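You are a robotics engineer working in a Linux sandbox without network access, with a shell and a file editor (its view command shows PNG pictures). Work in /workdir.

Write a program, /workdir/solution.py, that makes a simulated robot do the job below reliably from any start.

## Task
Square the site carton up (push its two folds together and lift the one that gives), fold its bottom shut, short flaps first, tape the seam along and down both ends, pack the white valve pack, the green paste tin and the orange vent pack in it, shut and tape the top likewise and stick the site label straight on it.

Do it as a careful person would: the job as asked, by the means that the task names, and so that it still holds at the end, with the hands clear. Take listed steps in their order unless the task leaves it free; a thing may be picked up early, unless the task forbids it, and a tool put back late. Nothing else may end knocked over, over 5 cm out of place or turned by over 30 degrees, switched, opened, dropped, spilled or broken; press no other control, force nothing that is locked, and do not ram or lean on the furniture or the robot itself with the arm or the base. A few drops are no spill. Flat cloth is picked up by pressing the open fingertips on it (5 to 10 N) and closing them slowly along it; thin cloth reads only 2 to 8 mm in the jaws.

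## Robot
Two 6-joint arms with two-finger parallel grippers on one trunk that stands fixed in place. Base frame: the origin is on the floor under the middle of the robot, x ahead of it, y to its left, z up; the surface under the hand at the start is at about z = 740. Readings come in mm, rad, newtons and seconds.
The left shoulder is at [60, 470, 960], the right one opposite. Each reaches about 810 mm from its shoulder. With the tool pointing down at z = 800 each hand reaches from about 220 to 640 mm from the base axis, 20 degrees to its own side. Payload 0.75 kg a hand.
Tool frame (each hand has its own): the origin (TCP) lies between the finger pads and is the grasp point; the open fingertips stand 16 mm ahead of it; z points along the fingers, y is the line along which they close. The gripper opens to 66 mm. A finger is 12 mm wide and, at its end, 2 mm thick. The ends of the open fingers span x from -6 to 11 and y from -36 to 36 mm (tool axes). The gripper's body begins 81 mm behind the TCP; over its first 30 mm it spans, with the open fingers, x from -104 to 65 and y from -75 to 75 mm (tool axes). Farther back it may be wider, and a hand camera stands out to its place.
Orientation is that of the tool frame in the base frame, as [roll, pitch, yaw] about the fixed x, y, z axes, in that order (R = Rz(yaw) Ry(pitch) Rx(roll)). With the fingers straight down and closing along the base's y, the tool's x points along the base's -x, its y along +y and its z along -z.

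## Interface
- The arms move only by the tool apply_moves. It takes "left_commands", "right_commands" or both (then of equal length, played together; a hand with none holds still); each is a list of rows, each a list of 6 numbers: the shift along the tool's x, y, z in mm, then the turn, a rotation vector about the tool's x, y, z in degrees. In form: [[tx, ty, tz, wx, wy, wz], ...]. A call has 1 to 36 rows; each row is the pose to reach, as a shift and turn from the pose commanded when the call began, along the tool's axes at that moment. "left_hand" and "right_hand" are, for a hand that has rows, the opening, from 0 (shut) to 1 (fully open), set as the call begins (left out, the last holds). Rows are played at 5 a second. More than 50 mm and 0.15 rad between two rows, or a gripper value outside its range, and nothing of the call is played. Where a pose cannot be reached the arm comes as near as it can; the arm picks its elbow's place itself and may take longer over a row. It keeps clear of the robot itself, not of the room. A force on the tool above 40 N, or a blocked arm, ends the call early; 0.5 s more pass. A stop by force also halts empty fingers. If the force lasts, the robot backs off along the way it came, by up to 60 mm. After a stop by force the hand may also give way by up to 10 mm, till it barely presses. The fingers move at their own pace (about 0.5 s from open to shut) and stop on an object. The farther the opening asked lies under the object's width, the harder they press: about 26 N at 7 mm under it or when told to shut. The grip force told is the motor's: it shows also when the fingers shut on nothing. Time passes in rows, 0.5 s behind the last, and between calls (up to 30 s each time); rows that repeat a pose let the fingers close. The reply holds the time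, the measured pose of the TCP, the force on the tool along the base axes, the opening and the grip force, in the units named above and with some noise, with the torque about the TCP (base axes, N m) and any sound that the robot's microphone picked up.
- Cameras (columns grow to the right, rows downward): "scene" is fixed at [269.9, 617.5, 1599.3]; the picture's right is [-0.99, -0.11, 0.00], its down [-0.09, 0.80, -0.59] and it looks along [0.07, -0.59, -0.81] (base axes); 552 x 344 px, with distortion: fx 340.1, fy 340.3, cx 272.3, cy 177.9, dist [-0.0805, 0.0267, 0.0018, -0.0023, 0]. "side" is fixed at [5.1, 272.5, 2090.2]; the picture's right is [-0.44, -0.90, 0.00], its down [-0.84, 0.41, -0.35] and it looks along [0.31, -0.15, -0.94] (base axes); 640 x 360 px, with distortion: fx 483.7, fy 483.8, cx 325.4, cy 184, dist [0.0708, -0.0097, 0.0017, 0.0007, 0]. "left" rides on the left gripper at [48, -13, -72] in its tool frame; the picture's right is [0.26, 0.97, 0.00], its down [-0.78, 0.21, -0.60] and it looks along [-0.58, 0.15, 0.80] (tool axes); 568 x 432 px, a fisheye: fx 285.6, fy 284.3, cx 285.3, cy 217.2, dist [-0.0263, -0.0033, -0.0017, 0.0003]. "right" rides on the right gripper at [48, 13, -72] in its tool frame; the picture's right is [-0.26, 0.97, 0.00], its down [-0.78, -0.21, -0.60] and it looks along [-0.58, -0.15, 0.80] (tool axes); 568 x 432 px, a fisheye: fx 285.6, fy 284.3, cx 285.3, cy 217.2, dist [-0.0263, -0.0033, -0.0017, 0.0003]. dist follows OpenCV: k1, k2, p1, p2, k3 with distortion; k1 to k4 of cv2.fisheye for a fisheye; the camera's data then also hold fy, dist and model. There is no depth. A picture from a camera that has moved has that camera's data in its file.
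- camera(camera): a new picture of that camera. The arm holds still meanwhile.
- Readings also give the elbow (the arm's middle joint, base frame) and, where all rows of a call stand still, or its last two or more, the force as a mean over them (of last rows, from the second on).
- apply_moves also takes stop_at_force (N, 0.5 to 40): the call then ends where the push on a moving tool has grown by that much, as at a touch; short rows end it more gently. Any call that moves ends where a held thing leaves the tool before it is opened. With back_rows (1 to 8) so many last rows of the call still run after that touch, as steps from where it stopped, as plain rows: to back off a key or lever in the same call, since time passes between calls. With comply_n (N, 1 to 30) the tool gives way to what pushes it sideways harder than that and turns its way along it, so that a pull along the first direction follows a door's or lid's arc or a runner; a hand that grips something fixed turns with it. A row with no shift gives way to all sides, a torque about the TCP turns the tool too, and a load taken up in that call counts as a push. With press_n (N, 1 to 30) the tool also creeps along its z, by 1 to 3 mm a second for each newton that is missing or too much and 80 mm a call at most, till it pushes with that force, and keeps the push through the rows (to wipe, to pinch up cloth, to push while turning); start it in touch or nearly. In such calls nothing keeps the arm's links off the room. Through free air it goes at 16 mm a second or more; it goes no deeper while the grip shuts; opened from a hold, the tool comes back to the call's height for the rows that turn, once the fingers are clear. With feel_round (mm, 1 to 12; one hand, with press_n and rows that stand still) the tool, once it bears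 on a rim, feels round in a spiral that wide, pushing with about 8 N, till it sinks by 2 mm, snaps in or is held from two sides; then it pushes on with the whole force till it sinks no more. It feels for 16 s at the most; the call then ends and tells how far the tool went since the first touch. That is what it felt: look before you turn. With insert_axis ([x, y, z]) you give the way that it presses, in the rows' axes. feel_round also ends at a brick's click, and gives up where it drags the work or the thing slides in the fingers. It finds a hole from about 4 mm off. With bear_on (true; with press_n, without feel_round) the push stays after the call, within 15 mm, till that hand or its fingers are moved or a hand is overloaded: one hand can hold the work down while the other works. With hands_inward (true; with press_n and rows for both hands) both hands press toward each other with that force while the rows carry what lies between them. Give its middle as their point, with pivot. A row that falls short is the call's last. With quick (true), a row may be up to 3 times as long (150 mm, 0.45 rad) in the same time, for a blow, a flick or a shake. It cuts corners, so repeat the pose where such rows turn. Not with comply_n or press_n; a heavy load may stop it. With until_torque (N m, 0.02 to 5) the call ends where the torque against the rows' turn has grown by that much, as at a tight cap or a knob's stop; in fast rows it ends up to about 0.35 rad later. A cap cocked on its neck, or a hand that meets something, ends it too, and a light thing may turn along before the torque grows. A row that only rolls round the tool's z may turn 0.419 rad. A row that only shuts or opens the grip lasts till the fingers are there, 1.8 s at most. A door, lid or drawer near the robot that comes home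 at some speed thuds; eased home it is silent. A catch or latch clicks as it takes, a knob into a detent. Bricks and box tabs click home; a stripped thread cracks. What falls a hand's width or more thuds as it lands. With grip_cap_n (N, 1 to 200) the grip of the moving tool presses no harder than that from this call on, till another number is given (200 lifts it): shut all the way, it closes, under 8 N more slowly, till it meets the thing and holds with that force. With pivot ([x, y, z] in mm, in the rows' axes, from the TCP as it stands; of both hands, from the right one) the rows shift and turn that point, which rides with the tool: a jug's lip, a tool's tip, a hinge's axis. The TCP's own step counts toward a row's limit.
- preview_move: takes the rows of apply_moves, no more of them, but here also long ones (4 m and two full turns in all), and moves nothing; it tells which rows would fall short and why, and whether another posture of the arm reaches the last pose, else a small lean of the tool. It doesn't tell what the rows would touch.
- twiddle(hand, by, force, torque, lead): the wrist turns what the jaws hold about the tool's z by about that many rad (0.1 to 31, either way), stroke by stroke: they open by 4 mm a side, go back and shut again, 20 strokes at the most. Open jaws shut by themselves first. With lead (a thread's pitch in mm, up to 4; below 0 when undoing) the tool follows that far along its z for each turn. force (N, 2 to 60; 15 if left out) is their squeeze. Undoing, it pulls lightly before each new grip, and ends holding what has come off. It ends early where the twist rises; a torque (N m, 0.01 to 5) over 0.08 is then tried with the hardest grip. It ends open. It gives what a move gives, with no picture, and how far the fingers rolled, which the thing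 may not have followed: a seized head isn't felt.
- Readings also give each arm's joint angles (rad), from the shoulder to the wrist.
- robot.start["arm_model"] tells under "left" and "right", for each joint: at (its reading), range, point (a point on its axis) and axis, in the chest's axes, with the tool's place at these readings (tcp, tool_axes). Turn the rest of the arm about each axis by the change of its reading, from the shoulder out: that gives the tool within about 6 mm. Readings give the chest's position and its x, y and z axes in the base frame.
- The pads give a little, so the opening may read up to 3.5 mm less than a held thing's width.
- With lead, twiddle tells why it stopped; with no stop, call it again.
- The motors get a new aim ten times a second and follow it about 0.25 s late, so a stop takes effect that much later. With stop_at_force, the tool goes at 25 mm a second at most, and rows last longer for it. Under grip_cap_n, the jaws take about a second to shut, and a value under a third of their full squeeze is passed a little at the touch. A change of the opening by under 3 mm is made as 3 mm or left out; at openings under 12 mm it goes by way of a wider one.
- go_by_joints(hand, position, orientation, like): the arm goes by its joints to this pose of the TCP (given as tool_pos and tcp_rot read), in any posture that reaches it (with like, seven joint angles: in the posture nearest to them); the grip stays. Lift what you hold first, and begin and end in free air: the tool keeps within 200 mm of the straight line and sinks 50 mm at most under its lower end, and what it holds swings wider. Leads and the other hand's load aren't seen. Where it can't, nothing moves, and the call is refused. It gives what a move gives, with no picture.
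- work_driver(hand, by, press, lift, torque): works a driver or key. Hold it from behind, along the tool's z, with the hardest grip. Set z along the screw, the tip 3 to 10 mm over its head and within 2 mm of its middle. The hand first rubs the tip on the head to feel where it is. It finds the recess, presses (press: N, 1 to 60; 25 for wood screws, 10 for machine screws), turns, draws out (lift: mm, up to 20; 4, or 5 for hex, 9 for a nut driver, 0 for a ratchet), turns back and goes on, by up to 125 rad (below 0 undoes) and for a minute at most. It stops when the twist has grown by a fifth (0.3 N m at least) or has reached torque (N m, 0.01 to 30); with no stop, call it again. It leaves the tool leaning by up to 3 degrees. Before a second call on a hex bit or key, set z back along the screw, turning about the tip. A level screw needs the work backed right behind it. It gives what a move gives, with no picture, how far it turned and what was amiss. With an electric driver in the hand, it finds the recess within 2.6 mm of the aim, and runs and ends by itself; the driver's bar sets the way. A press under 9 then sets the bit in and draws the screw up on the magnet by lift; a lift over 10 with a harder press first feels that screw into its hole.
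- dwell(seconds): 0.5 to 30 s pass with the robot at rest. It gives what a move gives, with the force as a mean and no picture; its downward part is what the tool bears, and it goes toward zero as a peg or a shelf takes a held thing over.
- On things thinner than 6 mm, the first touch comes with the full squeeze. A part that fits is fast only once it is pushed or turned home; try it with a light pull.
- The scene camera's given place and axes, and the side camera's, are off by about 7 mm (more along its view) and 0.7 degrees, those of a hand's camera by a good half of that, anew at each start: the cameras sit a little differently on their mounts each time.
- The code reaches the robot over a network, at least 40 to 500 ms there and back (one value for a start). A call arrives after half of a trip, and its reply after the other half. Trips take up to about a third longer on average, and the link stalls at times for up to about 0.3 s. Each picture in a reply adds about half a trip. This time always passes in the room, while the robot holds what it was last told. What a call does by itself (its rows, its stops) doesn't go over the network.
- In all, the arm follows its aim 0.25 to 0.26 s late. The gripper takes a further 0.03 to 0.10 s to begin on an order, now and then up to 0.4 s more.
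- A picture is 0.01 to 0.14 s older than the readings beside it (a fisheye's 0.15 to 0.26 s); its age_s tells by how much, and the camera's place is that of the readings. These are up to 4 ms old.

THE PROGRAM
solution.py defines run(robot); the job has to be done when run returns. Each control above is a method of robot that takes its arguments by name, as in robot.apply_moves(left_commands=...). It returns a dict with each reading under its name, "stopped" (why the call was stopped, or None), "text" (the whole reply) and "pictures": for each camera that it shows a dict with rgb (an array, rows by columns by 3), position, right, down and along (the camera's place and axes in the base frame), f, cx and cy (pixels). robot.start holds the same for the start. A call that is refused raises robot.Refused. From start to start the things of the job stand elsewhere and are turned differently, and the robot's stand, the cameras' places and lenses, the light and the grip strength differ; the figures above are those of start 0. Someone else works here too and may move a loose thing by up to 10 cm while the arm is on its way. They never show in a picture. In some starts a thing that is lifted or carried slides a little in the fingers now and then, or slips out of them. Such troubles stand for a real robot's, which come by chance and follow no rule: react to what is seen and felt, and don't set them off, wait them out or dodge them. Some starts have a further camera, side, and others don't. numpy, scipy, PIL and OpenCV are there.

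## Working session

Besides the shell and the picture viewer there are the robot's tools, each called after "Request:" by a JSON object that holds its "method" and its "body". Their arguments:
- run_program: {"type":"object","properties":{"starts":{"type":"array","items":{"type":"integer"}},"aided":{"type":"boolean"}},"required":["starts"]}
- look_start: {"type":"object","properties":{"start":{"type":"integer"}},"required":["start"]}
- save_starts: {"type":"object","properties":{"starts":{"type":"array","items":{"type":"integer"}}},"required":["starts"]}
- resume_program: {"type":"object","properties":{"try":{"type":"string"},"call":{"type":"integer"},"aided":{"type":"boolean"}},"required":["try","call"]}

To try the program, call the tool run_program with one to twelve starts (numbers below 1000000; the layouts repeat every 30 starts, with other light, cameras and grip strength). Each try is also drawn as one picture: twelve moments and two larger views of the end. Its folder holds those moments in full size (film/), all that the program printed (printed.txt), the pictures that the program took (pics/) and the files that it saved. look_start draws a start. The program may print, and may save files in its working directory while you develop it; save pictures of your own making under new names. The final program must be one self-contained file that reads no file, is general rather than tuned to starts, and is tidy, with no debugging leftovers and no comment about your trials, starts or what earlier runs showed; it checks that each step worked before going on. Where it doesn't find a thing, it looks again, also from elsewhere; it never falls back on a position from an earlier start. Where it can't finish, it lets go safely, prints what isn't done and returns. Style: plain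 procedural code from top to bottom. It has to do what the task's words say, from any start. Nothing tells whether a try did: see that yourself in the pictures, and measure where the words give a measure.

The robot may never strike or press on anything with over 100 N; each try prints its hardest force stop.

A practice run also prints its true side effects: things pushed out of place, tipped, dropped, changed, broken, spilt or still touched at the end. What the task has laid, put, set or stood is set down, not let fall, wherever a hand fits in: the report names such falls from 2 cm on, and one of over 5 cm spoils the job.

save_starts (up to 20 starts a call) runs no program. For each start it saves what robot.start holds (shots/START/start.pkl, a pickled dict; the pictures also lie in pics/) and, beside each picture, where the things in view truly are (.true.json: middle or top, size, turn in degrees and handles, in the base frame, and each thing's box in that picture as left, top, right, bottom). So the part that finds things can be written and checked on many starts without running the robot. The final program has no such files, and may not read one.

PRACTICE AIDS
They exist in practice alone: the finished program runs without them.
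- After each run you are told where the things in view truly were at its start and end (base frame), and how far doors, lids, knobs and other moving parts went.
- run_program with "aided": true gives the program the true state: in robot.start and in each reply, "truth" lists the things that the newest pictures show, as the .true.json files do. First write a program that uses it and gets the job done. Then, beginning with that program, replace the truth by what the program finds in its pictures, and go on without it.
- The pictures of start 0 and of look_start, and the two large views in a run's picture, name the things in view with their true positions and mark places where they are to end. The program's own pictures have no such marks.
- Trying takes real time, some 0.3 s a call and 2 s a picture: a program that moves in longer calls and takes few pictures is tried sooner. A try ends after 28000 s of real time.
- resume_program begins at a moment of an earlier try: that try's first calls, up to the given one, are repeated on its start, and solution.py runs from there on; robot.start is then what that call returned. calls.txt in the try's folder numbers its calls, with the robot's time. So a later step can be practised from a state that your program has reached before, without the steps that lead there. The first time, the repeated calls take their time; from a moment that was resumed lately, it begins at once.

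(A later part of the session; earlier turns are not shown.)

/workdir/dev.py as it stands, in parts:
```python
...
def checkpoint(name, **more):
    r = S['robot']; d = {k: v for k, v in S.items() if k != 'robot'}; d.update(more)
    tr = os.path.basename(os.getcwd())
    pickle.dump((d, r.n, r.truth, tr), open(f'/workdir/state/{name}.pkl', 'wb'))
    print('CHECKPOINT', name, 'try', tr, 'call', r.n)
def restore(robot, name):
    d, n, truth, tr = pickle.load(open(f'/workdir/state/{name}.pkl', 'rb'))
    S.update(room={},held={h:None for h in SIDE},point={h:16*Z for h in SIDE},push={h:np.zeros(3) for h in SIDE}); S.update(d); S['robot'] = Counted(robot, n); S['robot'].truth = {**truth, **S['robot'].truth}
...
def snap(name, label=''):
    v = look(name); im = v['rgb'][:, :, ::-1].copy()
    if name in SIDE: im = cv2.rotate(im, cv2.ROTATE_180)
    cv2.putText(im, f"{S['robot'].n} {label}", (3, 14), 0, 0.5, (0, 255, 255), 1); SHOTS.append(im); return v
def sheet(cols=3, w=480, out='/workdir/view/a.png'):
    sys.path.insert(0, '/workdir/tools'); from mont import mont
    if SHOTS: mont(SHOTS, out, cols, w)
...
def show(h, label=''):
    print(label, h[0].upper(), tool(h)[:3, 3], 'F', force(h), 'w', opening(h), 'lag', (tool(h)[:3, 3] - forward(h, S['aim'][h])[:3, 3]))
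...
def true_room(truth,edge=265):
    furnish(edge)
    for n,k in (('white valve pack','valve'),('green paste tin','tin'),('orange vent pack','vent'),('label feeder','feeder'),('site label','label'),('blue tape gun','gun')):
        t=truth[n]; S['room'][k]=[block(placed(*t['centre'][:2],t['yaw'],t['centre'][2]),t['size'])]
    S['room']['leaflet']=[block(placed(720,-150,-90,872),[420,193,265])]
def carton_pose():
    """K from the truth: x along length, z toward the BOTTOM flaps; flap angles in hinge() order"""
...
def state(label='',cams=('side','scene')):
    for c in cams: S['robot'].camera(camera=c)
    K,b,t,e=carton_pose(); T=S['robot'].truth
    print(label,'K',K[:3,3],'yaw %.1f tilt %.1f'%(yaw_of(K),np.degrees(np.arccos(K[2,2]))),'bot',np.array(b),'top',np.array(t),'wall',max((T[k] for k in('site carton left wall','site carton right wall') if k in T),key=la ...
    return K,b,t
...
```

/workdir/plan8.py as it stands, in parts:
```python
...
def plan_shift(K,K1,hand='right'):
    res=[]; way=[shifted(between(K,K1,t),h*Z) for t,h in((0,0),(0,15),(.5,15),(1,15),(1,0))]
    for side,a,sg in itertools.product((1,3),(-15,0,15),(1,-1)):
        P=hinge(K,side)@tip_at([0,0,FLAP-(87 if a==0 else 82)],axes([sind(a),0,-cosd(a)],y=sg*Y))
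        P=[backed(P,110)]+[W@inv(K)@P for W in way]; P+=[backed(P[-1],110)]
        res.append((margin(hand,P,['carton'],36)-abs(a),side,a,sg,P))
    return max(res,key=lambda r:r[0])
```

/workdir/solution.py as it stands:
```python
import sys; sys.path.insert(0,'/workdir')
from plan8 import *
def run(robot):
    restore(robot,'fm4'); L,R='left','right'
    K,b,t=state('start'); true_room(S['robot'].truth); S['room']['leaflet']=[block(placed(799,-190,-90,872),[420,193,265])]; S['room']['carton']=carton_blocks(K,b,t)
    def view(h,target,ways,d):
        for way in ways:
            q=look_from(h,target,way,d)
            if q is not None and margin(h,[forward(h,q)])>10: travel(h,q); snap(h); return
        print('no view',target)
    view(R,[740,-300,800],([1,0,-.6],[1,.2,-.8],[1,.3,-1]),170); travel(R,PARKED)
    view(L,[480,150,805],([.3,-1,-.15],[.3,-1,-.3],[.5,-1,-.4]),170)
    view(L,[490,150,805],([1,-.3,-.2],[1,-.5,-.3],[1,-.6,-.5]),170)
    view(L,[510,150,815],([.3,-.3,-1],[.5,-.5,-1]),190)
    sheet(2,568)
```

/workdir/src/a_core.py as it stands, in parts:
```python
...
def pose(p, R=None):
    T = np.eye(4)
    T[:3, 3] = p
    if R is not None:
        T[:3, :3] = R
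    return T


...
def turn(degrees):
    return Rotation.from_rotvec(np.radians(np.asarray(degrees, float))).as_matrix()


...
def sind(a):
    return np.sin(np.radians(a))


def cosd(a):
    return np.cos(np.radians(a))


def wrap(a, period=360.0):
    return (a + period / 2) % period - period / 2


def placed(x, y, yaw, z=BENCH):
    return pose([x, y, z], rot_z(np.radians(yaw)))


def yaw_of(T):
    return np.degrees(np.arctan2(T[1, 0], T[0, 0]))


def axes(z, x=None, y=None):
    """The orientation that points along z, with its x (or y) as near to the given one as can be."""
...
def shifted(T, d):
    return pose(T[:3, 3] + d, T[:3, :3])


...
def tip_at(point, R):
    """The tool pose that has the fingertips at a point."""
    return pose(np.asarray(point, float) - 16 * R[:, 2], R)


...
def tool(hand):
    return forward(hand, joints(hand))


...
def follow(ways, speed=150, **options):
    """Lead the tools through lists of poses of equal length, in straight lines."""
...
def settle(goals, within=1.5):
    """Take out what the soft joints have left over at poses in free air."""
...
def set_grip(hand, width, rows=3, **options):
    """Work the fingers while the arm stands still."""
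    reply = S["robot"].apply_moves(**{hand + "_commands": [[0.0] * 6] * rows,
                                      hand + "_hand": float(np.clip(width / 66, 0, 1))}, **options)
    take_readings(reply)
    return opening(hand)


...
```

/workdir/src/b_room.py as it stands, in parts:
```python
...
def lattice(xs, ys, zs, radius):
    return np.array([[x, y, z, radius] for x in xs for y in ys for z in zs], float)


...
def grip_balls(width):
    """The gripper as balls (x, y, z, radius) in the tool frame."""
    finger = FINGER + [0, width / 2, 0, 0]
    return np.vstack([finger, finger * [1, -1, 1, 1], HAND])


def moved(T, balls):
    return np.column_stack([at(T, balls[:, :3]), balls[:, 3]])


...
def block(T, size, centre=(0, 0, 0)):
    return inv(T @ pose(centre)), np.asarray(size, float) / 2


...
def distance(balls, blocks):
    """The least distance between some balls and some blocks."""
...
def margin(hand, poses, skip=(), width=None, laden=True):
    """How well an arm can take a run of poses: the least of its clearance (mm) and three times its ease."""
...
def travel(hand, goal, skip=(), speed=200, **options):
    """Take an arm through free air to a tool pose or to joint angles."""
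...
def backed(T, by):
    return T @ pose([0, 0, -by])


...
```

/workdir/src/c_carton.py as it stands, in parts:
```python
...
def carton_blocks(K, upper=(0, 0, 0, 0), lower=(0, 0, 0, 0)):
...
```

```bash
cd /workdir && for f in plan1 plan2 plan3 plan6 plan7 plan8; do echo "## $f"; cat $f.py; done; for r in 013 014 025 028 034 035 038 043; do echo "### $r"; cat runs/${r}_start4/solution.py; done
```

```text
## plan1
from dev import *
def plan_up(K,K1,hand='right'):
    H=hinge(K,1); res=[]
    way=[shifted(between(K,K1,t),[0,0,h]) for t,h in((0,0),(0,25),(.25,60),(.5,55),(.75,40),(1,15),(1,0))]
    for u in (-60,-30,0,30,60):
      for a in (-30,-20,-10,0,10,20):
        for sg in (1,-1):
          for pitch in (0,20):
            def at_depth(dp,tl):
                R=turn(tl*X)@axes([sind(a),0,-cosd(a)],y=sg*Y)
                return H@tip_at([u-(88-dp)*np.tan(np.radians(a)),0,FLAP-dp],R)
            entry=[at_depth(dp,tl*pitch) for dp,tl in((-20,1),(20,.8),(50,.35),(88,0))]; P=entry[-1]
            carry=[W@inv(K)@P for W in way]+[backed(K1@inv(K)@P,105)]
            m=min(margin(hand,entry+carry,skip=['carton'],width=36),10+margin(hand,entry,width=36)*3)
            res.append((m-abs(a)/3-abs(u)/10-pitch/5,u,a,sg,pitch,entry,carry))
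    return max(res,key=lambda r:r[0])
if __name__=='__main__':
    true_room(off('ov4')); K,b,t,e=carton_pose(); S['room']['carton']=carton_blocks(K,b,t)
    for K1 in (placed(390,-150,-35,BENCH+STILTS),placed(390,-170,-35,BENCH+STILTS)):
        r=plan_up(K,K1); print(r[:5],why('right',r[5]+r[6],['carton'],36))
## plan2
from dev import *
def finger_on(K,side,a,tilt,r,w,lean,sg,u=0):
    """tool pose whose outer finger's tip lies on the flap's outer face; tilt = lean of the hand's body inward"""
    H=hinge(K,side); R=turn(-tilt*X)@axes([sind(lean),0,-cosd(lean)],y=sg*Y)
    p=at(inv(H)@flap(K,side,a),[u,-BOARD/2,r])
    return H@tip_at(p+R[:,1]*sg*w/2,R)
def score(hand,K,side,steps,lean,sg,u,folds):
    m=999
    for a,tilt,r,w in steps:
        f=list(folds); f[side]=a; bl=carton_blocks(K,f); del bl[side*3+1]; S['room']['carton']=bl
        m=min(m,margin(hand,[finger_on(K,side,a,tilt,r,w,lean,sg,u)],width=w))
    return m
if __name__=='__main__':
    true_room(off('up4')); K,b,t,e=carton_pose()
    for side,folds in((2,[0,0,0,0]),(0,[0,0,90,0]),(0,[0,0,0,0]),(2,[90,0,0,0])):
      for top in (45,55,65):
        steps=[(0,0,54,3.5),(top/2,top/2,54,3.5),(top,top,54,3.5),(top+5,top-20,54,20),(90,0,54,34),(135,0,46,34)]
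        res=sorted(((round(score('right',K,side,steps,lean,sg,u,folds)),lean,sg,u) for lean in(-30,-15,0,15,30) for sg in(1,-1) for u in(-40,-20,0,20,40)),reverse=True)
        print(side,folds,top,res[:4])
## plan3
from plan2 import *
def on_flap(K,side,a,kx,r,off=2):
    H=flap(K,side,a); u=kx*(H[:3,0]@K[:3,0]); return at(H,[u,-BOARD/2-off,r])
def Lway(K,A,kx,tl,ti,sg,off=2):
    return [tip_at(on_flap(K,1,a,kx,60,off),K[:3,:3]@turn(-ti*(1-a/90)*X)@axes([sind(tl),0,-cosd(tl)],y=sg*Y)) for a in A]
def Rway(K,A,kx,ti,sg,off=5):
    return [tip_at(on_flap(K,3,a,kx,np.interp(a,[0,90],[60,45]),off),K[:3,:3]@axes([0,sind(ti),-cosd(ti)],y=sg*X)) for a in A]
def Lhold(K,kx,tl,sg,ky=0,dz=0):
    return K@tip_at([kx,ky,HEIGHT/2+3+dz],axes([sind(tl),0,-cosd(tl)],y=sg*Y))
if __name__=='__main__':
    true_room(off('sh4')); K,b,t,e=carton_pose(); print(K[:3,3],yaw_of(K),b); A=[0,30,60,90]; del S['room']['carton']
    for kx in(-70,-50):
      for tl in (30,40,50):
        for sg in(1,-1):
            W=Lway(K,A,kx,tl,20,sg)+[Lhold(K,kx,tl,sg)]; m=margin('left',W,width=0)
            best=[]
            for ti in(30,45):
              for s2 in(1,-1):
                V=Rway(K,A+[90],kx+15,ti,s2); m2=margin('right',V,width=44)
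                ap=min(apart(arm_balls('left',inverse('left',a),w),arm_balls('right',inverse('right',c),44)) for a,c,w in zip(W,V,[0,0,0,0,36])) if min(m,m2)>-50 else -99
                best.append((round(min(m2,ap)),round(m2),ti,s2))
            print(kx,tl,sg,round(m),sorted(best,reverse=True)[:2])
## plan6
from plan5 import *
def end_pinch(K,side,a,theta,sg,depth=30,r=55,back=0):
    """pinch on a long flap from beyond its -x end"""
    H=flap(K,side,a); s=np.sign(H[:3,0]@K[:3,0])
    return backed(H@tip_at([s*(-108+depth),0,r],axes([s*cosd(theta),0,-sind(theta)],y=sg*Y)),back)
def wedge(K,h,ky=-3,lean=3,sg=1):
    return K@tip_at([0,ky,47+h],axes([0,sind(lean),-cosd(lean)],x=-Y))
if __name__=='__main__':
    true_room(off('sh4')); K,b,t,e=carton_pose(); bl=carton_blocks(K,[90,0,90,0]); S['room']['carton']=[bl[4],bl[10]]
    for ky in(-3,5,12):
      for lean in(0,5,10): print(ky,lean,why('right',[wedge(K,h,ky,lean) for h in(40,0,-25)],width=66))
    for theta in(0,15,30):
        for sg in(1,-1):
            W=[end_pinch(K,1,0,theta,sg,back=50)]+[end_pinch(K,1,a,theta,sg) for a in(0,35,70)]
            print(theta,sg,why('left',W,['carton'],30),[round(apart(arm_balls('left',inverse('left',w),4),arm_balls('right',inverse('right',wedge(K,-25)),66))) for w in W[1:3]],W[1][2,0].round(1))
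## plan7
from plan6 import *
GUN=np.vstack([lattice(np.linspace(-142,-30,7),[-18],[0],12),lattice([141],[-50],[-14,0,14],12.5),lattice([100,120],[-30],[-16,0,16],12),
   np.array([[31+40*cosd(a),7.5+40*sind(a),z,15] for a in range(0,360,30) for z in(-14,14)])])
def seam_pose(K,s,p,lift=0,ky=0):
    """gun pose with the roller at arc position s: 0 = far top edge, <0 down the far wall, >LENGTH down the near wall; edges have 20 mm of s each"""
    r=12.5+lift; h=HEIGHT/2; e=LENGTH/2
    if s<=-20: c=[e+r,h+s+20]
    elif s<0: c=[e+r*cosd((s+20)*4.5),h+r*sind((s+20)*4.5)]
    elif s<=LENGTH: c=[e-s,h+r]
    elif s<LENGTH+20: c=[-e-r*sind((s-LENGTH)*4.5),h+r*cosd((s-LENGTH)*4.5)]
    else: c=[-e-r,h-(s-LENGTH-20)]
    return gun_at(at(K,[c[0],ky,c[1]]),K[:3,0],p)
if __name__=='__main__':
    true_room(off('lg4')); K,b,t,e=carton_pose(); g=grasp(45,x=-58,z=-6); S['held']['right']=moved(inv(g),GUN); S['room']['carton']=carton_blocks(K,b,t)
    Lb=arm_balls('left',joints('left'))
    for s,p in((-75,88),(-75,80),(-75,70),(-75,60),(-20,80),(-20,60),(0,60),(0,45),(60,60),(60,45),(100,60),(120,60),(227,45),(247,45),(300,45),(300,65)):
        T=seam_pose(K,s,p)@g; q=inverse('right',T)
        print(s,p,why('right',[T],['carton','gun'],22),'carton %.0f'%distance(moved(seam_pose(K,s,p),GUN[10:]),S['room']['carton']),'L %.0f'%apart(Lb,arm_balls('right',q,22)) if q is not None else '')
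def flexed(K,s,p,F,g,lift=0,ky=0,dx=0):
    """tool pose for the roller at s bearing with force F (on the carton), allowing for the give of the jaws"""
    G=shifted(seam_pose(K,s,p,lift,ky),dx*K[:3,0]); T=G@g; r=at(G,[141,-50,0])
    M=np.cross(r-T[:3,3],F)@G[:3,2]/1000; a=np.sign(M)*np.interp(abs(M),[0,.54,.86,1.12,1.4],[0,.4,2,5,8])
    return turned(T,T[:3,3],a*G[:3,2])
## plan8
from plan7 import *
from plan1 import plan_up
import itertools
def on_end(K,end,line,tilt,sg,lift=0):
    """open fingertips on an end wall; line = angle of the finger line from K_y; tilt = lean about that line"""
    d=sg*np.array([0,cosd(line),sind(line)]); u=np.array([0,sind(line),-cosd(line)])
    R=axes(-end*X*cosd(tilt)+u*sind(tilt),y=d)
    return K@tip_at([end*(LENGTH/2+lift+4*abs(sind(tilt))),0,0],R)
def lying(x,y,yaw): return placed(x,y,yaw,BENCH+WIDTH/2)@pose(0*Z,turn(-90*X))
def tip_way(K0,K1):
    return [shifted(between(K0,K1,t),h*Z) for t,h in((0,0),(0,25),(.25,55),(.5,50),(.75,45),(1,20),(1,0))]
def plan_hand(hand,Ks,end):
    res=[]
    for line,tilt,sg in itertools.product((15,30,45,60),(30,40,48),(1,-1)):
        P=[on_end(K,end,line,tilt,sg) for K in Ks]
        P=[on_end(Ks[0],end,line,tilt,sg,30)]+P+[on_end(Ks[-1],end,line,tilt,sg,30)]
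        res.append((min(margin(hand,P,['carton'],56),3*margin(hand,[shifted(P[1],-end*0*X)@pose(-25*Z)],[],56)),line,tilt,sg,P))
    return max(res,key=lambda r:r[0])
def on_edge(K,end,tilt,sg,w=44,lift=0,kz=0,skew=0):
    """open fingers astride an upright edge: end=1 far-front, -1 near-back; skew turns the tool toward the long wall's normal"""
    a=45+skew; n=end*np.array([-cosd(a),sind(a),0]); R=axes(n*cosd(tilt)-Z*sind(tilt),y=sg*np.cross(Z,n))
    mid=end*np.array([LENGTH/2-w*sind(a)/2,-WIDTH/2+w*cosd(a)/2,0])
    return K@tip_at(mid+kz*Z-n*(lift+4*abs(sind(tilt))),R)
DIAG=unit([LENGTH,-WIDTH,0])
def flip_way(K,way,dyaw=0,kz=-20,to=(0,0)):
    c=at(K,kz*Z); up=turned(shifted(K,(965-c[2])*Z),c,dyaw*Z); mid=at(up,kz*Z)
    rolls=[turned(up,mid,way*a*up[:3,:3]@DIAG) for a in(0,45,90,135,180)]
    K1=rolls[-1].copy(); K1[2,3]=BENCH+HEIGHT/2; K1[:2,3]+=to
    return [K,shifted(K,40*Z)]+rolls+[shifted(K1,45*Z),K1]
LEAN=np.array([1,1,.7,.35,0,-.35,-.7,-1,-1])
def flip_hand(hand,Ks,kz=-20):
    end=SIDE[hand]; res=[]
    for tilt,sg,skew in itertools.product((20,35),(1,-1),(0,-12,12)):
        P=[on_edge(K,end,tilt*s,sg,44,5,kz,skew) for K,s in zip(Ks,LEAN)]
        P=[backed(P[0],50)]+P+[backed(P[-1],50)]
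        res.append((margin(hand,P,['carton'],44)-abs(skew)/2,tilt,sg,skew,P))
    return max(res,key=lambda r:r[0])
def plan_shift(K,K1,hand='right'):
    res=[]; way=[shifted(between(K,K1,t),h*Z) for t,h in((0,0),(0,15),(.5,15),(1,15),(1,0))]
    for side,a,sg in itertools.product((1,3),(-15,0,15),(1,-1)):
        P=hinge(K,side)@tip_at([0,0,FLAP-(87 if a==0 else 82)],axes([sind(a),0,-cosd(a)],y=sg*Y))
        P=[backed(P,110)]+[W@inv(K)@P for W in way]; P+=[backed(P[-1],110)]
        res.append((margin(hand,P,['carton'],36)-abs(a),side,a,sg,P))
    return max(res,key=lambda r:r[0])
### 013
import sys; sys.path.insert(0,'/workdir')
from dev import *
def run(robot):
    restore(robot,'cal4'); tip=tip_at
    RL=lambda t:axes([0,-sind(t),-cosd(t)],x=-X); RR=lambda t:axes([0,sind(t),-cosd(t)],x=-X)
    P=lambda f:{'left':-f*Y,'right':f*Y}
    x=395; ok=False
    swing({'left':inverse('left',tip([x,50,850],RL(30))),'right':inverse('right',tip([x,-348,850],RR(0)))},grip={'left':0,'right':0})
    for tl,zl,tr,zr in ((33,741,0,742),(33,741,25,748),(28,742,10,748),(33,742.5,25,750)):
        S['robot'].camera(camera='scene'); y0=tru('site carton')['centre'][1]+110
        L1=tip([x,y0+12,zl+1.5],RL(tl)); R1=tip([x,y0-382,zr],RR(tr))
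        follow({'left':[L1],'right':[R1]},80); settle({'left':L1,'right':R1},1)
        follow({'left':[tip([x,y0+2,zl],RL(tl))],'right':[tip([x,y0-372,zr],RR(tr))]},15,push=P(0)); bear(P(6))
        tips=lambda:(at(tool('left'),16*Z)-[0,y0,0],at(tool('right'),16*Z)-[0,y0-370,0])
        print('variant',tl,zl,tr,zr,*tips())
        follow({'right':[tip([x,y0-371,zr+30],RR(tr))]},25,push=P(6))
        for f in (6,12,18,24):
            if f>6 and bear(P(f)): break
            S['robot'].camera(camera='right'); print(f,*tips(),carton_truth()[:50])
            if tru('site carton left wall')['now']>6: ok=True; break
        if ok: break
        bear(P(5)); follow({'right':[tip([x,y0-371,zr],RR(tr))]},25,push=P(5)); bear(P(0))
        follow({'left':[shifted(L1,[0,8,25])],'right':[shifted(R1,[0,-5,25])]},60)
    snap('scene'); snap('left')
    def arc(a0,a1,f):
        way=[]
        for a in np.linspace(a0,a1,8)[1:]:
            way.append(tip([x,y0-220-150*cosd(a),zr+150*sind(a)-min(a/4,12)],RR(tr+min(a-12,50-tr))))
        follow({'right':way},40,push=P(f)); show('right',a1)
    if ok:
        bear(P(6))
        for a0,a1,f in((12,45,2),(45,85,1)):
            arc(a0,a1,f); snap('scene',a1); print(carton_truth())
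        follow({'right':[shifted(tool('right'),[0,-90,20])]},40); snap('scene'); print(carton_truth())
        S['robot'].dwell(seconds=15); snap('right'); print(carton_truth())
    checkpoint('sq4')
    sheet()
### 014
import sys; sys.path.insert(0,'/workdir')
from dev import *
def run(robot):
    restore(robot,'sq4'); tip=tip_at
    def C():
        t=tru('site carton'); return placed(*t['centre'][:2],t['yaw'])
    def ang():
        S['robot'].camera(camera='scene'); print('   ',carton_truth()[:90]); return tru('site carton left wall')['now']
    def V(Cn,th,w=24,back=0,tilt=None):
        u=Cn[:3,0]; corner=at(Cn,[110+150*cosd(th),0,3.5+150*sind(th)])
        b=-u*cosd(th/2)-Z*sind(th/2)
        corner=corner-b*3.5/sind(th/2)*0.8
        t=min(90-th/2,60) if tilt is None else tilt
        return tip(corner+b*((w/2)/np.tan(np.radians(th/2))-back),axes(-u*sind(t)-Z*cosd(t),x=-Cn[:3,1])),b
    Cn=C(); th=29
    T,b=V(Cn,th,back=70); follow({'right':[T]},80,grip={'right':24})
    T,b=V(Cn,th,back=22); follow({'right':[T]},40); show('right'); snap('scene')
    Cn=shifted(Cn,[0,8,0])
    follow({'right':[V(Cn,a,back=max(0,(60-a)*0.6))[0] for a in np.linspace(35,80,8)]},40,push={'right':3*V(Cn,80)[1]}); show('right'); ang(); snap('scene')
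    bear({'right':-5*Z+1*Y})
    follow({'left':[shifted(tool('left'),[0,15,10]),shifted(tool('left'),[-60,90,190])]},80); ang(); Cn=C()
    for top in (110,140,168):
        a0=tru('site carton left wall')['now']
        follow({'right':[V(Cn,a)[0] for a in np.linspace(a0,top,8)[1:]]},40,push={'right':-4*Z}); show('right',top); a=ang(); snap('scene',top)
        back=max(top-65,72)
        follow({'right':[V(Cn,a)[0] for a in np.linspace(top,back,8)[1:]]},40,push={'right':-3*Z}); show('right',back); a=ang(); Cn=C()
    follow({'right':[shifted(tool('right'),[0,-80,60])]},40); ang(); snap('scene')
    S['robot'].dwell(seconds=15); ang()
    checkpoint('ov4')
    sheet()
### 025
import sys; sys.path.insert(0,'/workdir')
from plan1 import *
def run(robot):
    restore(robot,'ov4'); true_room(S['robot'].truth); hand='right'
    K,b,t=state('start'); S['room']['carton']=carton_blocks(K,b,t)
    r=plan_up(K,placed(390,-165,-35,BENCH+STILTS)); entry,carry=r[5:]
    travel(hand,entry[0],grip={hand:36}); settle({hand:entry[0]}); follow({hand:entry[1:]},50); settle({hand:entry[-1]}); snap('right')
    print(set_grip(hand,0,4)); state('pinched')
    for k,W in enumerate(carry[1:-1]):
        follow({hand:[W]},90 if k<5 else 25)
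        if k in (0,2,4,5): state(k); snap('scene'); show('right')
    set_grip(hand,30); follow({hand:[carry[-1]]},60)
    K,b,t=state('standing'); snap('scene')
    checkpoint('up4')
    sheet(3,500)
### 028
import sys; sys.path.insert(0,'/workdir')
from plan2 import *
def run(robot):
    restore(robot,'up4'); h='right'
    for side,lean,sg,u in((2,-15,-1,-30),(0,15,1,30)):
        K,b,t=state('start'); S['room']['carton']=carton_blocks(K,b,t)
        F=lambda a,tilt,r,w: finger_on(K,side,a,tilt,r,w,lean,sg,u)
        P=F(0,0,52,3.5); travel(h,backed(P,50),grip={h:40}); follow({h:[P]},60); settle({h:P}); print('w',set_grip(h,0,4)); state('pinched',['side'])
        follow({h:[F(a,a,52,3.5) for a in np.linspace(0,53,7)]},70); state('at 53',['side']); show(h)
        if side==2: snap('scene')
        for a,tilt,w in((57,42,11),(62,30,19),(72,15,28),(90,0,34)):
            follow({h:[F(a,tilt,52,w)]},60,grip={h:w}); state(f'at {a}',['side'])
        show(h)
        if side==2: snap('scene')
        for top in((90,115,135,150) if side==2 else (140,)):
            r=lambda a:np.interp(a,[90,150],[52,42])
            follow({h:[F(a,0,r(a),34) for a in np.linspace(90,top,4)]},50); state(f'at {top}',['side']); show(h)
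            follow({h:[F(a,0,r(a),34) for a in np.linspace(top,top-62,4)]},50); state('  released',['side'])
            if side==2 and top<150: follow({h:[F(a,0,r(a),34) for a in np.linspace(top-62,90,4)]},50)
        follow({h:[shifted(tool(h),100*Z)]},80); state('clear'); snap('scene')
    S['robot'].dwell(seconds=20); state('later')
    checkpoint('sh4')
    sheet(2,552)
### 034
import sys; sys.path.insert(0,'/workdir')
from plan6 import *
def run(robot):
    restore(robot,'sh4'); L,R='left','right'
    K,b,t=state('start'); S['room']['carton']=carton_blocks(K,b,t)
    E=lambda a,back=0: end_pinch(K,1,a,20,-1,back=back); W=lambda h: wedge(K,h,8,2)
    travel(R,W(50),grip={R:66}); travel(L,E(0,55),grip={L:36}); follow({L:[E(0)]},60); settle({R:W(50),L:E(0)}); print(set_grip(L,0,4)); state('pinched',['side'])
    for h in(10,-5,-15,-25):
        follow({R:[W(h)]},40); K2,b,t=state(f'wedge {h}',['side']); show(R)
        if min(b[0],b[2])>90: break
    snap('scene')
    if min(b[0],b[2])<85: sheet(2,552); return
    follow({L:[E(a) for a in(12,25,38)]},50); state('rolled 38',['side']); snap('scene')
    set_grip(R,44); state('R closed',['side']); follow({R:[W(90)]},80)
    follow({L:[E(a) for a in(50,62)]},50); K2,b,t=state('rolled 62',['side']); S['room']['carton']=carton_blocks(K2,b,t); K=K2
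    sg=max((1,-1),key=lambda sg:-finger_on(K,3,0,0,58,38,0,sg)[:3,0]@K[:3,0]); u=10*(hinge(K,3)[:3,0]@K[:3,0])
    F=lambda a: finger_on(K,3,a,0,58,38,0,sg,u); P=shifted(F(0),-16*K[:3,1])
    travel(R,shifted(P,45*Z),grip={R:38}); follow({R:[P]},60)
    for A in((0,15,30),(45,55,66)):
        follow({R:[F(a) for a in A]},50); state(f'R {A[-1]}',['side'])
    snap('scene'); set_grip(L,14); follow({L:[backed(tool(L),55)]},50); state('L out',['side'])
    follow({R:[F(78),F(90)]},40); bear({R:-6*Z}); K,b,t=state('R 90',['side']); S['room']['carton']=carton_blocks(K,b,t); show(R)
    travel(L,Lhold(K,-70,45,-1,dz=25),grip={L:36}); follow({L:[Lhold(K,-70,45,-1)]},40); bear({L:-8*Z}); state('L across',['side']); show(L)
    follow({R:[shifted(tool(R),60*Z)]},60); K,b,t=state('R off'); snap('scene'); show(L)
    checkpoint('lg4')
    sheet(2,552)
### 035
import sys; sys.path.insert(0,'/workdir')
from plan7 import *
def run(robot):
    restore(robot,'lg4'); L,R='left','right'
    K,b,t=state('start'); S['room']['carton']=carton_blocks(K,b,t); G=gunpose()
    g=S['grasp']=grasp(45,x=-58,z=-6); T=G@g
    travel(R,shifted(T,60*Z),grip={R:50}); follow({R:[T]},50); settle({R:T},1); print(set_grip(R,0,5))
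    S['load'][R]=(4.0,at(inv(g),[15,-5,0])); follow({R:[shifted(T,80*Z)]},40); del S['room']['gun']
    S['held'][R]=moved(inv(g),GUN)
    travel(R,seam_pose(K,-20,75,30)@g,speed=120); G=slip('upright'); g=S['grasp']=inv(G)@tool(R); S['held'][R]=moved(inv(g),GUN); S['point'][R]=at(inv(g),[141,-50,0])
    K,b,t=state('ready'); checkpoint('tp4'); f=K[:3,0]
    W=lambda s,p,lift=0: seam_pose(K,s,p,lift)@g
    def rep(l):
        G=gun_true(); K2,b,t=state(l,['side']); print('    roller in K',at(inv(K2)@G,[141,-50,0]),'F',force(R))
    follow({R:[W(-70,75,15)]},50); settle({R:W(-70,75,15)}); rep('off wall')
    follow({R:[W(-70,75)]},20,push={R:0*Z}); bear({R:-4*f}); rep('on wall'); snap('scene')
    follow({R:[W(-22,72)]},25,push={R:-4*f}); rep('up'); snap('scene')
    follow({R:[W(s,70) for s in(-15,-10,-5,0,5)]},25,push={R:-6*Z}); rep('edge')
    follow({R:[W(100,62)]},30,push={R:-7*Z}); rep('top'); snap('scene'); snap('side'); snap('left'); snap('right')
    checkpoint('tq4')
    sheet(2,552)
### 038
import sys; sys.path.insert(0,'/workdir')
from plan7 import *
def run(robot):
    restore(robot,'tp4'); L,R='left','right'
    K,b,t=state('start'); S['room']['carton']=carton_blocks(K,b,t); g=S['grasp']; f=K[:3,0]; O=0*Z
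    def go(s,p,F,speed=25,**k): follow({R:[flexed(K,s,p,F,g,**k)]},speed,push={R:F})
    def rep(l):
        G=gun_true(); S['robot'].camera(camera='side'); K2,b,t,e=carton_pose(); print(l,'roller',at(inv(K2)@G,[141,-50,0]),'pitch %.1f'%np.degrees(np.arctan2(-G[2,0],G[2,1])),'w',opening(R),'arm',at(inv(K)@tool(R)@inv(g),[141,-50,0]),'K',(K2-K)[:3,3],'%.1f'%(yaw_of(K2)-yaw_of(K)))
    bear({L:-15*Z})
    go(-85,92,O,50,lift=15); go(-85,92,O); go(-85,92,-6*f,10); rep('far wall')
    go(-22,92,-6*f); rep('up')
    go(-10,88,-4.5*f-4.5*Z,10); go(0,85,-7*Z,10); rep('edge')
    go(100,62,-7*Z); rep('top')
    bear({L:0*Z}); follow({L:[shifted(tool(L),15*Z-20*f)]},60)
    T=K@tip_at([0,55,HEIGHT/2+4],axes([0,-sind(58),-cosd(58)],x=Z))
    travel(L,shifted(T,30*Z),grip={L:36}); follow({L:[T]},40); bear({L:-15*Z})
    go(180,50,-7*Z); go(220,32,-7*Z); rep('near edge'); checkpoint('tr4')
    go(227,30,-7*Z,dx=-6); rep('over 6')
    go(227,30,-7*Z,dx=-12); rep('over 12')
    go(252,30,6.5*f,15); rep('near wall')
    go(312,28,6.5*f); rep('down'); snap('scene')
    go(312,28,O,10); rep('eased'); go(312,28,O,lift=25); rep('away')
    bear({L:0*Z}); follow({L:[shifted(tool(L),40*Z)]},60)
    follow({R:[shifted(tool(R),[0,-60,130])]},80)
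    T=placed(419,-481,10,769)@g; travel(R,shifted(T,60*Z),speed=120); follow({R:[shifted(T,3*Z)]},40); set_grip(R,50); S['held'][R]=None; S['load'][R]=(0,Z); S['point'][R]=16*Z
    follow({R:[backed(T,80)]},80); K,b,t=state('gun back')
    travel(L,look_from(L,at(K,[-113,0,20]),K[:3,:3]@[1,-0.3,-0.6],230)); snap('left'); travel(L,PARKED)
    for way in([-0.5,0.8,-0.6],[-0.3,0.8,-0.8],[-0.25,0.9,-0.3]):
        q=look_from(R,at(K,[113,0,20]),K[:3,:3]@way,260)
        if q is not None and margin(R,[forward(R,q)])>10: travel(R,q); snap('right'); break
    snap('scene'); checkpoint('tt4')
    sheet(2,552)
### 043
import sys; sys.path.insert(0,'/workdir')
from plan8 import *
def run(robot):
    restore(robot,'vz4'); L,R='left','right'
    K,b,t=state('start')
    P=lambda K,lift=5:{R:[on_edge(K,1,15,1,44,lift)],L:[on_edge(K,-1,10,-1,44,lift,skew=18)]}
    sq=lambda K,F=8: {R:-F*K[:3,:3]@DIAG,L:F*K[:3,:3]@DIAG}
    follow(P(K),30,push=sq(K,0)); bear(sq(K),5); K1=placed(400,-140,-38,867)
    for W in(shifted(K,20*Z),shifted(K1,20*Z),K1): follow(P(W),50,push=sq(W))
    bear(sq(K1,0)); follow(P(K1,55),50); K,b,t=state('turned'); true_room(S['robot'].truth); S['room']['leaflet']=[block(placed(830,-190,-90,872),[420,193,265])]; S['room']['carton']=carton_blocks(K,b,t)
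    Ks=flip_way(K,1,-10); P={h:flip_hand(h,Ks) for h in(R,L)}; print(P[R][:4],P[L][:4]); P={h:P[h][4] for h in P}
    for h in P: travel(h,P[h][0],grip={h:44})
    follow({h:[P[h][1]] for h in P},40,push=sq(K,0)); bear(sq(K),5); state('squeezed')
    for k in range(1,9):
        follow({h:[P[h][k+1]] for h in P},90 if k<8 else 30,push=sq(Ks[k]))
        if k in(2,4,6,7,8):
            S['robot'].camera(camera='side'); snap('scene') if k in(4,7) else S['robot'].camera(camera='scene'); print(k,'off',gap(Ks[k],carton_pose()[0]))
    bear(sq(Ks[-1],0),5); follow({h:[P[h][-1]] for h in P},50); K,b,t=state('down'); S['room']['carton']=carton_blocks(K,b,t); travel(L,PARKED); checkpoint('fl4')
    K=K@pose(0*Z,turn(180*X)); K1=placed(400,-130,-40,BENCH+HEIGHT/2)
    if abs(wrap(yaw_of(K)+40))>90: K1=K1@pose(0*Z,turn(180*Z))
    r=plan_shift(K,K1); print(r[:4]); P=r[4]
    travel(R,P[0],grip={R:36}); follow({R:P[1:2]},50); print('w',set_grip(R,0,4))
    follow({R:P[2:-1]},70); state('shifted'); set_grip(R,30); follow({R:P[-1:]},80); state('free'); snap('scene'); snap('right')
    checkpoint('fm4'); sheet(2,480)
```

```bash
cd /workdir && cat > plan9.py <<'EOF'
from plan8 import *
def in_box(K,kx,ky,z,lean):
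    R=axes([0,sind(lean),-cosd(lean)],x=-Y)
    return placed(K[0,3],K[1,3],yaw_of(K),0)@pose([kx,ky,z],R)
if __name__=='__main__':
    T=off('fm4'); true_room(T); K=placed(407,-130,-40,BENCH+HEIGHT/2); bl=carton_blocks(K,[0,0,0,0],[90]*4); bl=[b for i,b in enumerate(bl) if i%3<2]
    for n in ('white valve pack','green paste tin','orange vent pack','site label','label feeder'): print(T[n])
    for z in (772,780,790,810,830,850,870,900):
        out=[]
        for lean in (10,15,20,25,30,35,40):
            r=max((round(distance(moved(in_box(K,0,ky,z,lean),grip_balls(50)),bl)),ky) for ky in range(-40,60,3)); out.append(r)
        print(z,out)
EOF
python plan9.py
```

```text
{'name': 'white valve pack', 'centre': [558.0, 272.0, 759.0], 'size': [95.0, 48.0, 38.0], 'yaw': -89.0, 'tilt': 0, 'foot_top_z': [740.0, 778.0], 'call': 431}
{'name': 'green paste tin', 'centre': [320.0, 102.0, 758.0], 'size': [53.0, 53.0, 36.0], 'yaw': 10.0, 'tilt': 0, 'foot_top_z': [740.0, 776.0], 'call': 431}
{'name': 'orange vent pack', 'centre': [402.0, 265.0, 756.0], 'size': [60.0, 42.0, 32.0], 'yaw': -163.0, 'tilt': 0, 'foot_top_z': [740.0, 772.0], 'call': 431}
{'name': 'site label', 'centre': [530.0, 151.0, 815.0], 'size': [76.0, 114.0, 0.0], 'yaw': -91.0, 'tilt': 0, 'foot_top_z': [814.0, 816.0], 'call': 431}
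{'name': 'label feeder', 'centre': [556.0, 151.0, 777.0], 'size': [120.0, 118.0, 75.0], 'yaw': -91.0, 'tilt': 0, 'foot_top_z': [740.0, 815.0], 'call': 403}
772 [(-5, 23), (-6, 53), (-6, 26), (-5, 38), (-5, 50), (-10, -40), (-7, -37)]
780 [(-5, 23), (-4, 14), (-4, 44), (-5, 38), (-5, 50), (-8, 59), (-7, -37)]
790 [(-4, 41), (-4, 50), (-3, 23), (0, 32), (1, 44), (-3, 59), (-7, -37)]
810 [(1, 20), (5, 17), (10, 26), (13, 38), (14, 50), (6, 56), (-5, 59)]
830 [(17, 23), (20, 35), (23, 41), (21, 41), (20, 44), (13, 50), (5, 56)]
850 [(28, 32), (26, 38), (24, 41), (21, 41), (20, 44), (17, 44), (12, 50)]
870 [(30, 29), (28, 35), (24, 41), (21, 41), (20, 44), (17, 44), (15, 47)]
900 [(44, 20), (39, 26), (33, 32), (28, 35), (23, 41), (19, 44), (15, 47)]
```

```bash
cd /workdir && cat >> plan9.py <<'EOF'
GOODS={'valve':(95,48,38),'tin':(53,53,36),'vent':(60,42,32)}
NAMES={'valve':'white valve pack','tin':'green paste tin','vent':'orange vent pack'}
def tpose(n):
    t=tru(NAMES[n]); return placed(*t['centre'][:2],t['yaw'],t['centre'][2])
def pack_grip(n,az=0):
    l,w,h=GOODS[n]; off={'valve':20,'tin':0,'vent':8}[n]
    return pose(0*Z,turn(az*Z))@tip_at([off+7,0,h/2-15],axes([sind(27),0,-cosd(27)],x=-X))
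EOF
cat > /tmp/t.py <<'EOF'
import sys; sys.path.insert(0,'/workdir')
from plan9 import *
T=off('fl4'); true_room(T); S['room']['leaflet']=[block(placed(799,-190,-90,872),[420,193,265])]
K,b,t,e=carton_pose(); print(K[:3,3],yaw_of(K),b,t)
for x,y,yaw in itertools.product((370,400),(-60,-20,20),(-90,-110,-130)):
    K1=placed(x,y,yaw,BENCH+HEIGHT/2)
    P=[in_box(K1,kx,ky,z,27) for kx,ky,z in((0,40,960),(33,40,900),(33,35,790),(-33,35,790))]
    print(x,y,yaw,why('left',P,['tin']),'|',why('right',P,['tin']))
EOF
python /tmp/t.py
```

```text
[ 408.1 -141.7  792.5] -112.62430482069034 [89.9, 90.2, 89.9, 90.1] [0.3, -3.5, 12.0, -0.0]
370 -60 -90 far far far carton:-21 | carton:31 carton:13 carton:-38 carton:-21
370 -60 -110 ease(q2,q3=23,q5=81):0 far carton:-33 carton:-30 | carton:32 carton:15 carton:-33 carton:-30
370 -60 -130 ease(q2,q3=34,q5=71):17 carton:1 carton:-23 carton:-37 | carton:39 carton:1 carton:-23 carton:-37
370 -20 -90 ease(q2,q3=43,q5=79):31 carton:-3 carton:-31 carton:-11 | carton:31 carton:-3 carton:-31 carton:-11
370 -20 -110 carton:36 carton:-4 carton:-18 carton:-10 | carton:36 carton:-4 carton:-18 carton:-10
370 -20 -130 carton:32 carton:-6 carton:-11 carton:-10 | ease(q2,q3=44,q5=96):32 carton:-6 carton:-11 carton:-10
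370 20 -90 carton:44 carton:-3 carton:-16 carton:-11 | ease(q2,q3=43,q5=79):31 carton:-3 carton:-16 carton:-11
370 20 -110 carton:35 carton:-0 carton:-9 carton:-1 | ease(q2,q3=30,q5=94):10 carton:-0 carton:-9 ease(q2,q3=22,q5=83):-8
370 20 -130 carton:30 carton:-4 carton:-10 carton:-2 | far carton:-4 carton:-10 far
400 -60 -90 far far far carton:-38 | carton:33 carton:6 carton:-14 carton:-38
400 -60 -110 far far far carton:-34 | carton:31 carton:14 carton:-26 carton:-34
400 -60 -130 far ease(q2,q3=19,q5=72):-6 carton:-36 carton:-28 | carton:34 carton:14 carton:-36 carton:-28
400 -20 -90 ease(q2,q3=32,q5=83):13 far carton:-28 carton:-15 | carton:31 carton:9 carton:-28 carton:-15
400 -20 -110 ease(q2,q3=43,q5=71):29 carton:-3 carton:-38 carton:-10 | carton:32 carton:-3 carton:-38 carton:-10
400 -20 -130 carton:37 carton:-5 carton:-35 carton:-12 | ease(q2,q3=32,q5=100):14 carton:-5 carton:-35 carton:-12
400 20 -90 ease(q2,q3=54,q5=73):47 carton:-4 carton:-36 carton:-8 | ease(q2,q3=32,q5=83):13 carton:-4 carton:-36 carton:-8
400 20 -110 carton:41 carton:1 carton:-29 carton:-4 | far carton:1 carton:-29 far
400 20 -130 carton:34 carton:-0 carton:-16 carton:-3 | far carton:-0 carton:-16 far
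```

```bash
cd /workdir && cat > solution.py <<'EOF'
import sys; sys.path.insert(0,'/workdir')
from plan9 import *
L,R='left','right'
def upright():
    K,b,t=state('')
    K=K@pose(0*Z,turn(180*X)); t=[t[0],t[3],t[2],t[1]]
    if abs(wrap(yaw_of(K)+70))>90: K=K@pose(0*Z,turn(180*Z)); t=t[2:]+t[:2]
    S['room']['carton']=carton_blocks(K,t,[90]*4); return K,t
def shift(K,K1,up=True):
    r=plan_shift(K,K1); print(r[:4]); P=r[4]
    travel(R,P[0],grip={R:36}); follow({R:P[1:2]},50); print('w',set_grip(R,0,4,grip_cap_n=200))
    follow({R:P[2:-1] if up else [shifted(p,-13*Z) for p in P[2:-2]]+[P[-2]]},70); set_grip(R,30); follow({R:P[-1:]},80); return upright()
def take(hand,n,T):
    travel(hand,backed(T,60),grip={hand:66}); settle({hand:backed(T,60)}); snap(hand,n); follow({hand:[T]},50); settle({hand:T},1)
    print(n,'w',set_grip(hand,0,8,grip_cap_n=10),S['reply'][hand+'_finger_force']); G=tpose(n); g=inv(G)@tool(hand); del S['room'][n]
    S['held'][hand]=moved(inv(g),lattice([-25,0,25],[0],[0],24))
    follow({hand:[shifted(T,30*Z)]},50); S['robot'].camera(camera=hand); print('  lifted',tru(NAMES[n]),'expected',(tool(hand)@inv(g))[:3,3]); return g
def run(robot):
    restore(robot,'fl4'); true_room(S['robot'].truth); S['room']['leaflet']=[block(placed(799,-190,-90,872),[420,193,265])]
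    K,t=upright()
    G=tpose('tin'); g=take(L,'tin',placed(*G[:2,3],-55,G[2,3])@pack_grip('tin')); g=inv(placed(*G[:2,3],-55,G[2,3]))@G@g
    T=placed(470,370,-10,758)@g; travel(L,shifted(T,30*Z)); follow({L:[T]},30); set_grip(L,66); S['held'][L]=None; follow({L:[backed(T,60)]}); S['robot'].camera(camera=L); print(tru(NAMES['tin'])); S['room']['tin']=[block(tpose('tin'),GOODS['tin'])]
    K,t=shift(K,placed(385,0,-115,BENCH+HEIGHT/2)); travel(R,PARKED); checkpoint('pk4')
    for n,x0,x1 in(('valve',-30,-30),('tin',30,-20),('vent',33,33)):
        S['robot'].camera(camera='scene'); G=tpose(n)
        c=[(margin(L,[backed(G@pack_grip(n,a),60),G@pack_grip(n,a)],[n],66),a) for a in(range(0,360,30) if n=='tin' else(0,180))]; a=max(c)[1]; print(c)
        g=take(L,n,G@pack_grip(n,a)); z=748+GOODS[n][2]/2+g[2,3]+3
        travel(L,in_box(K,x0,40,975,27),speed=150); settle({L:in_box(K,x0,40,975,27)}); snap('scene')
        follow({L:[in_box(K,x0,40,830,27)]},60); upright(); settle({L:in_box(K,x0,40,830,27)})
        follow({L:[in_box(K,x0,35,z,27),in_box(K,x1,35,z,27)]},40); upright(); show(L); print('  in box',at(inv(K),tpose(n)[:3,3])); snap('scene')
        set_grip(L,min(66,GOODS[n][1]+10)); S['held'][L]=None
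        follow({L:[in_box(K,x1,40,830,27),in_box(K,x1,40,975,27)]},60); K,t=upright(); print('  all',[at(inv(K),tpose(m)[:3,3]) for m in GOODS])
    snap(L); travel(L,PARKED); checkpoint('pl4')
    K,t=shift(K,placed(407,-130,-40,BENCH+HEIGHT/2),False); print('  all',[at(inv(K),tpose(m)[:3,3]) for m in GOODS]); snap('side'); snap(R)
    checkpoint('pm4'); sheet(4,400)
EOF
```

```text
(no output)
```

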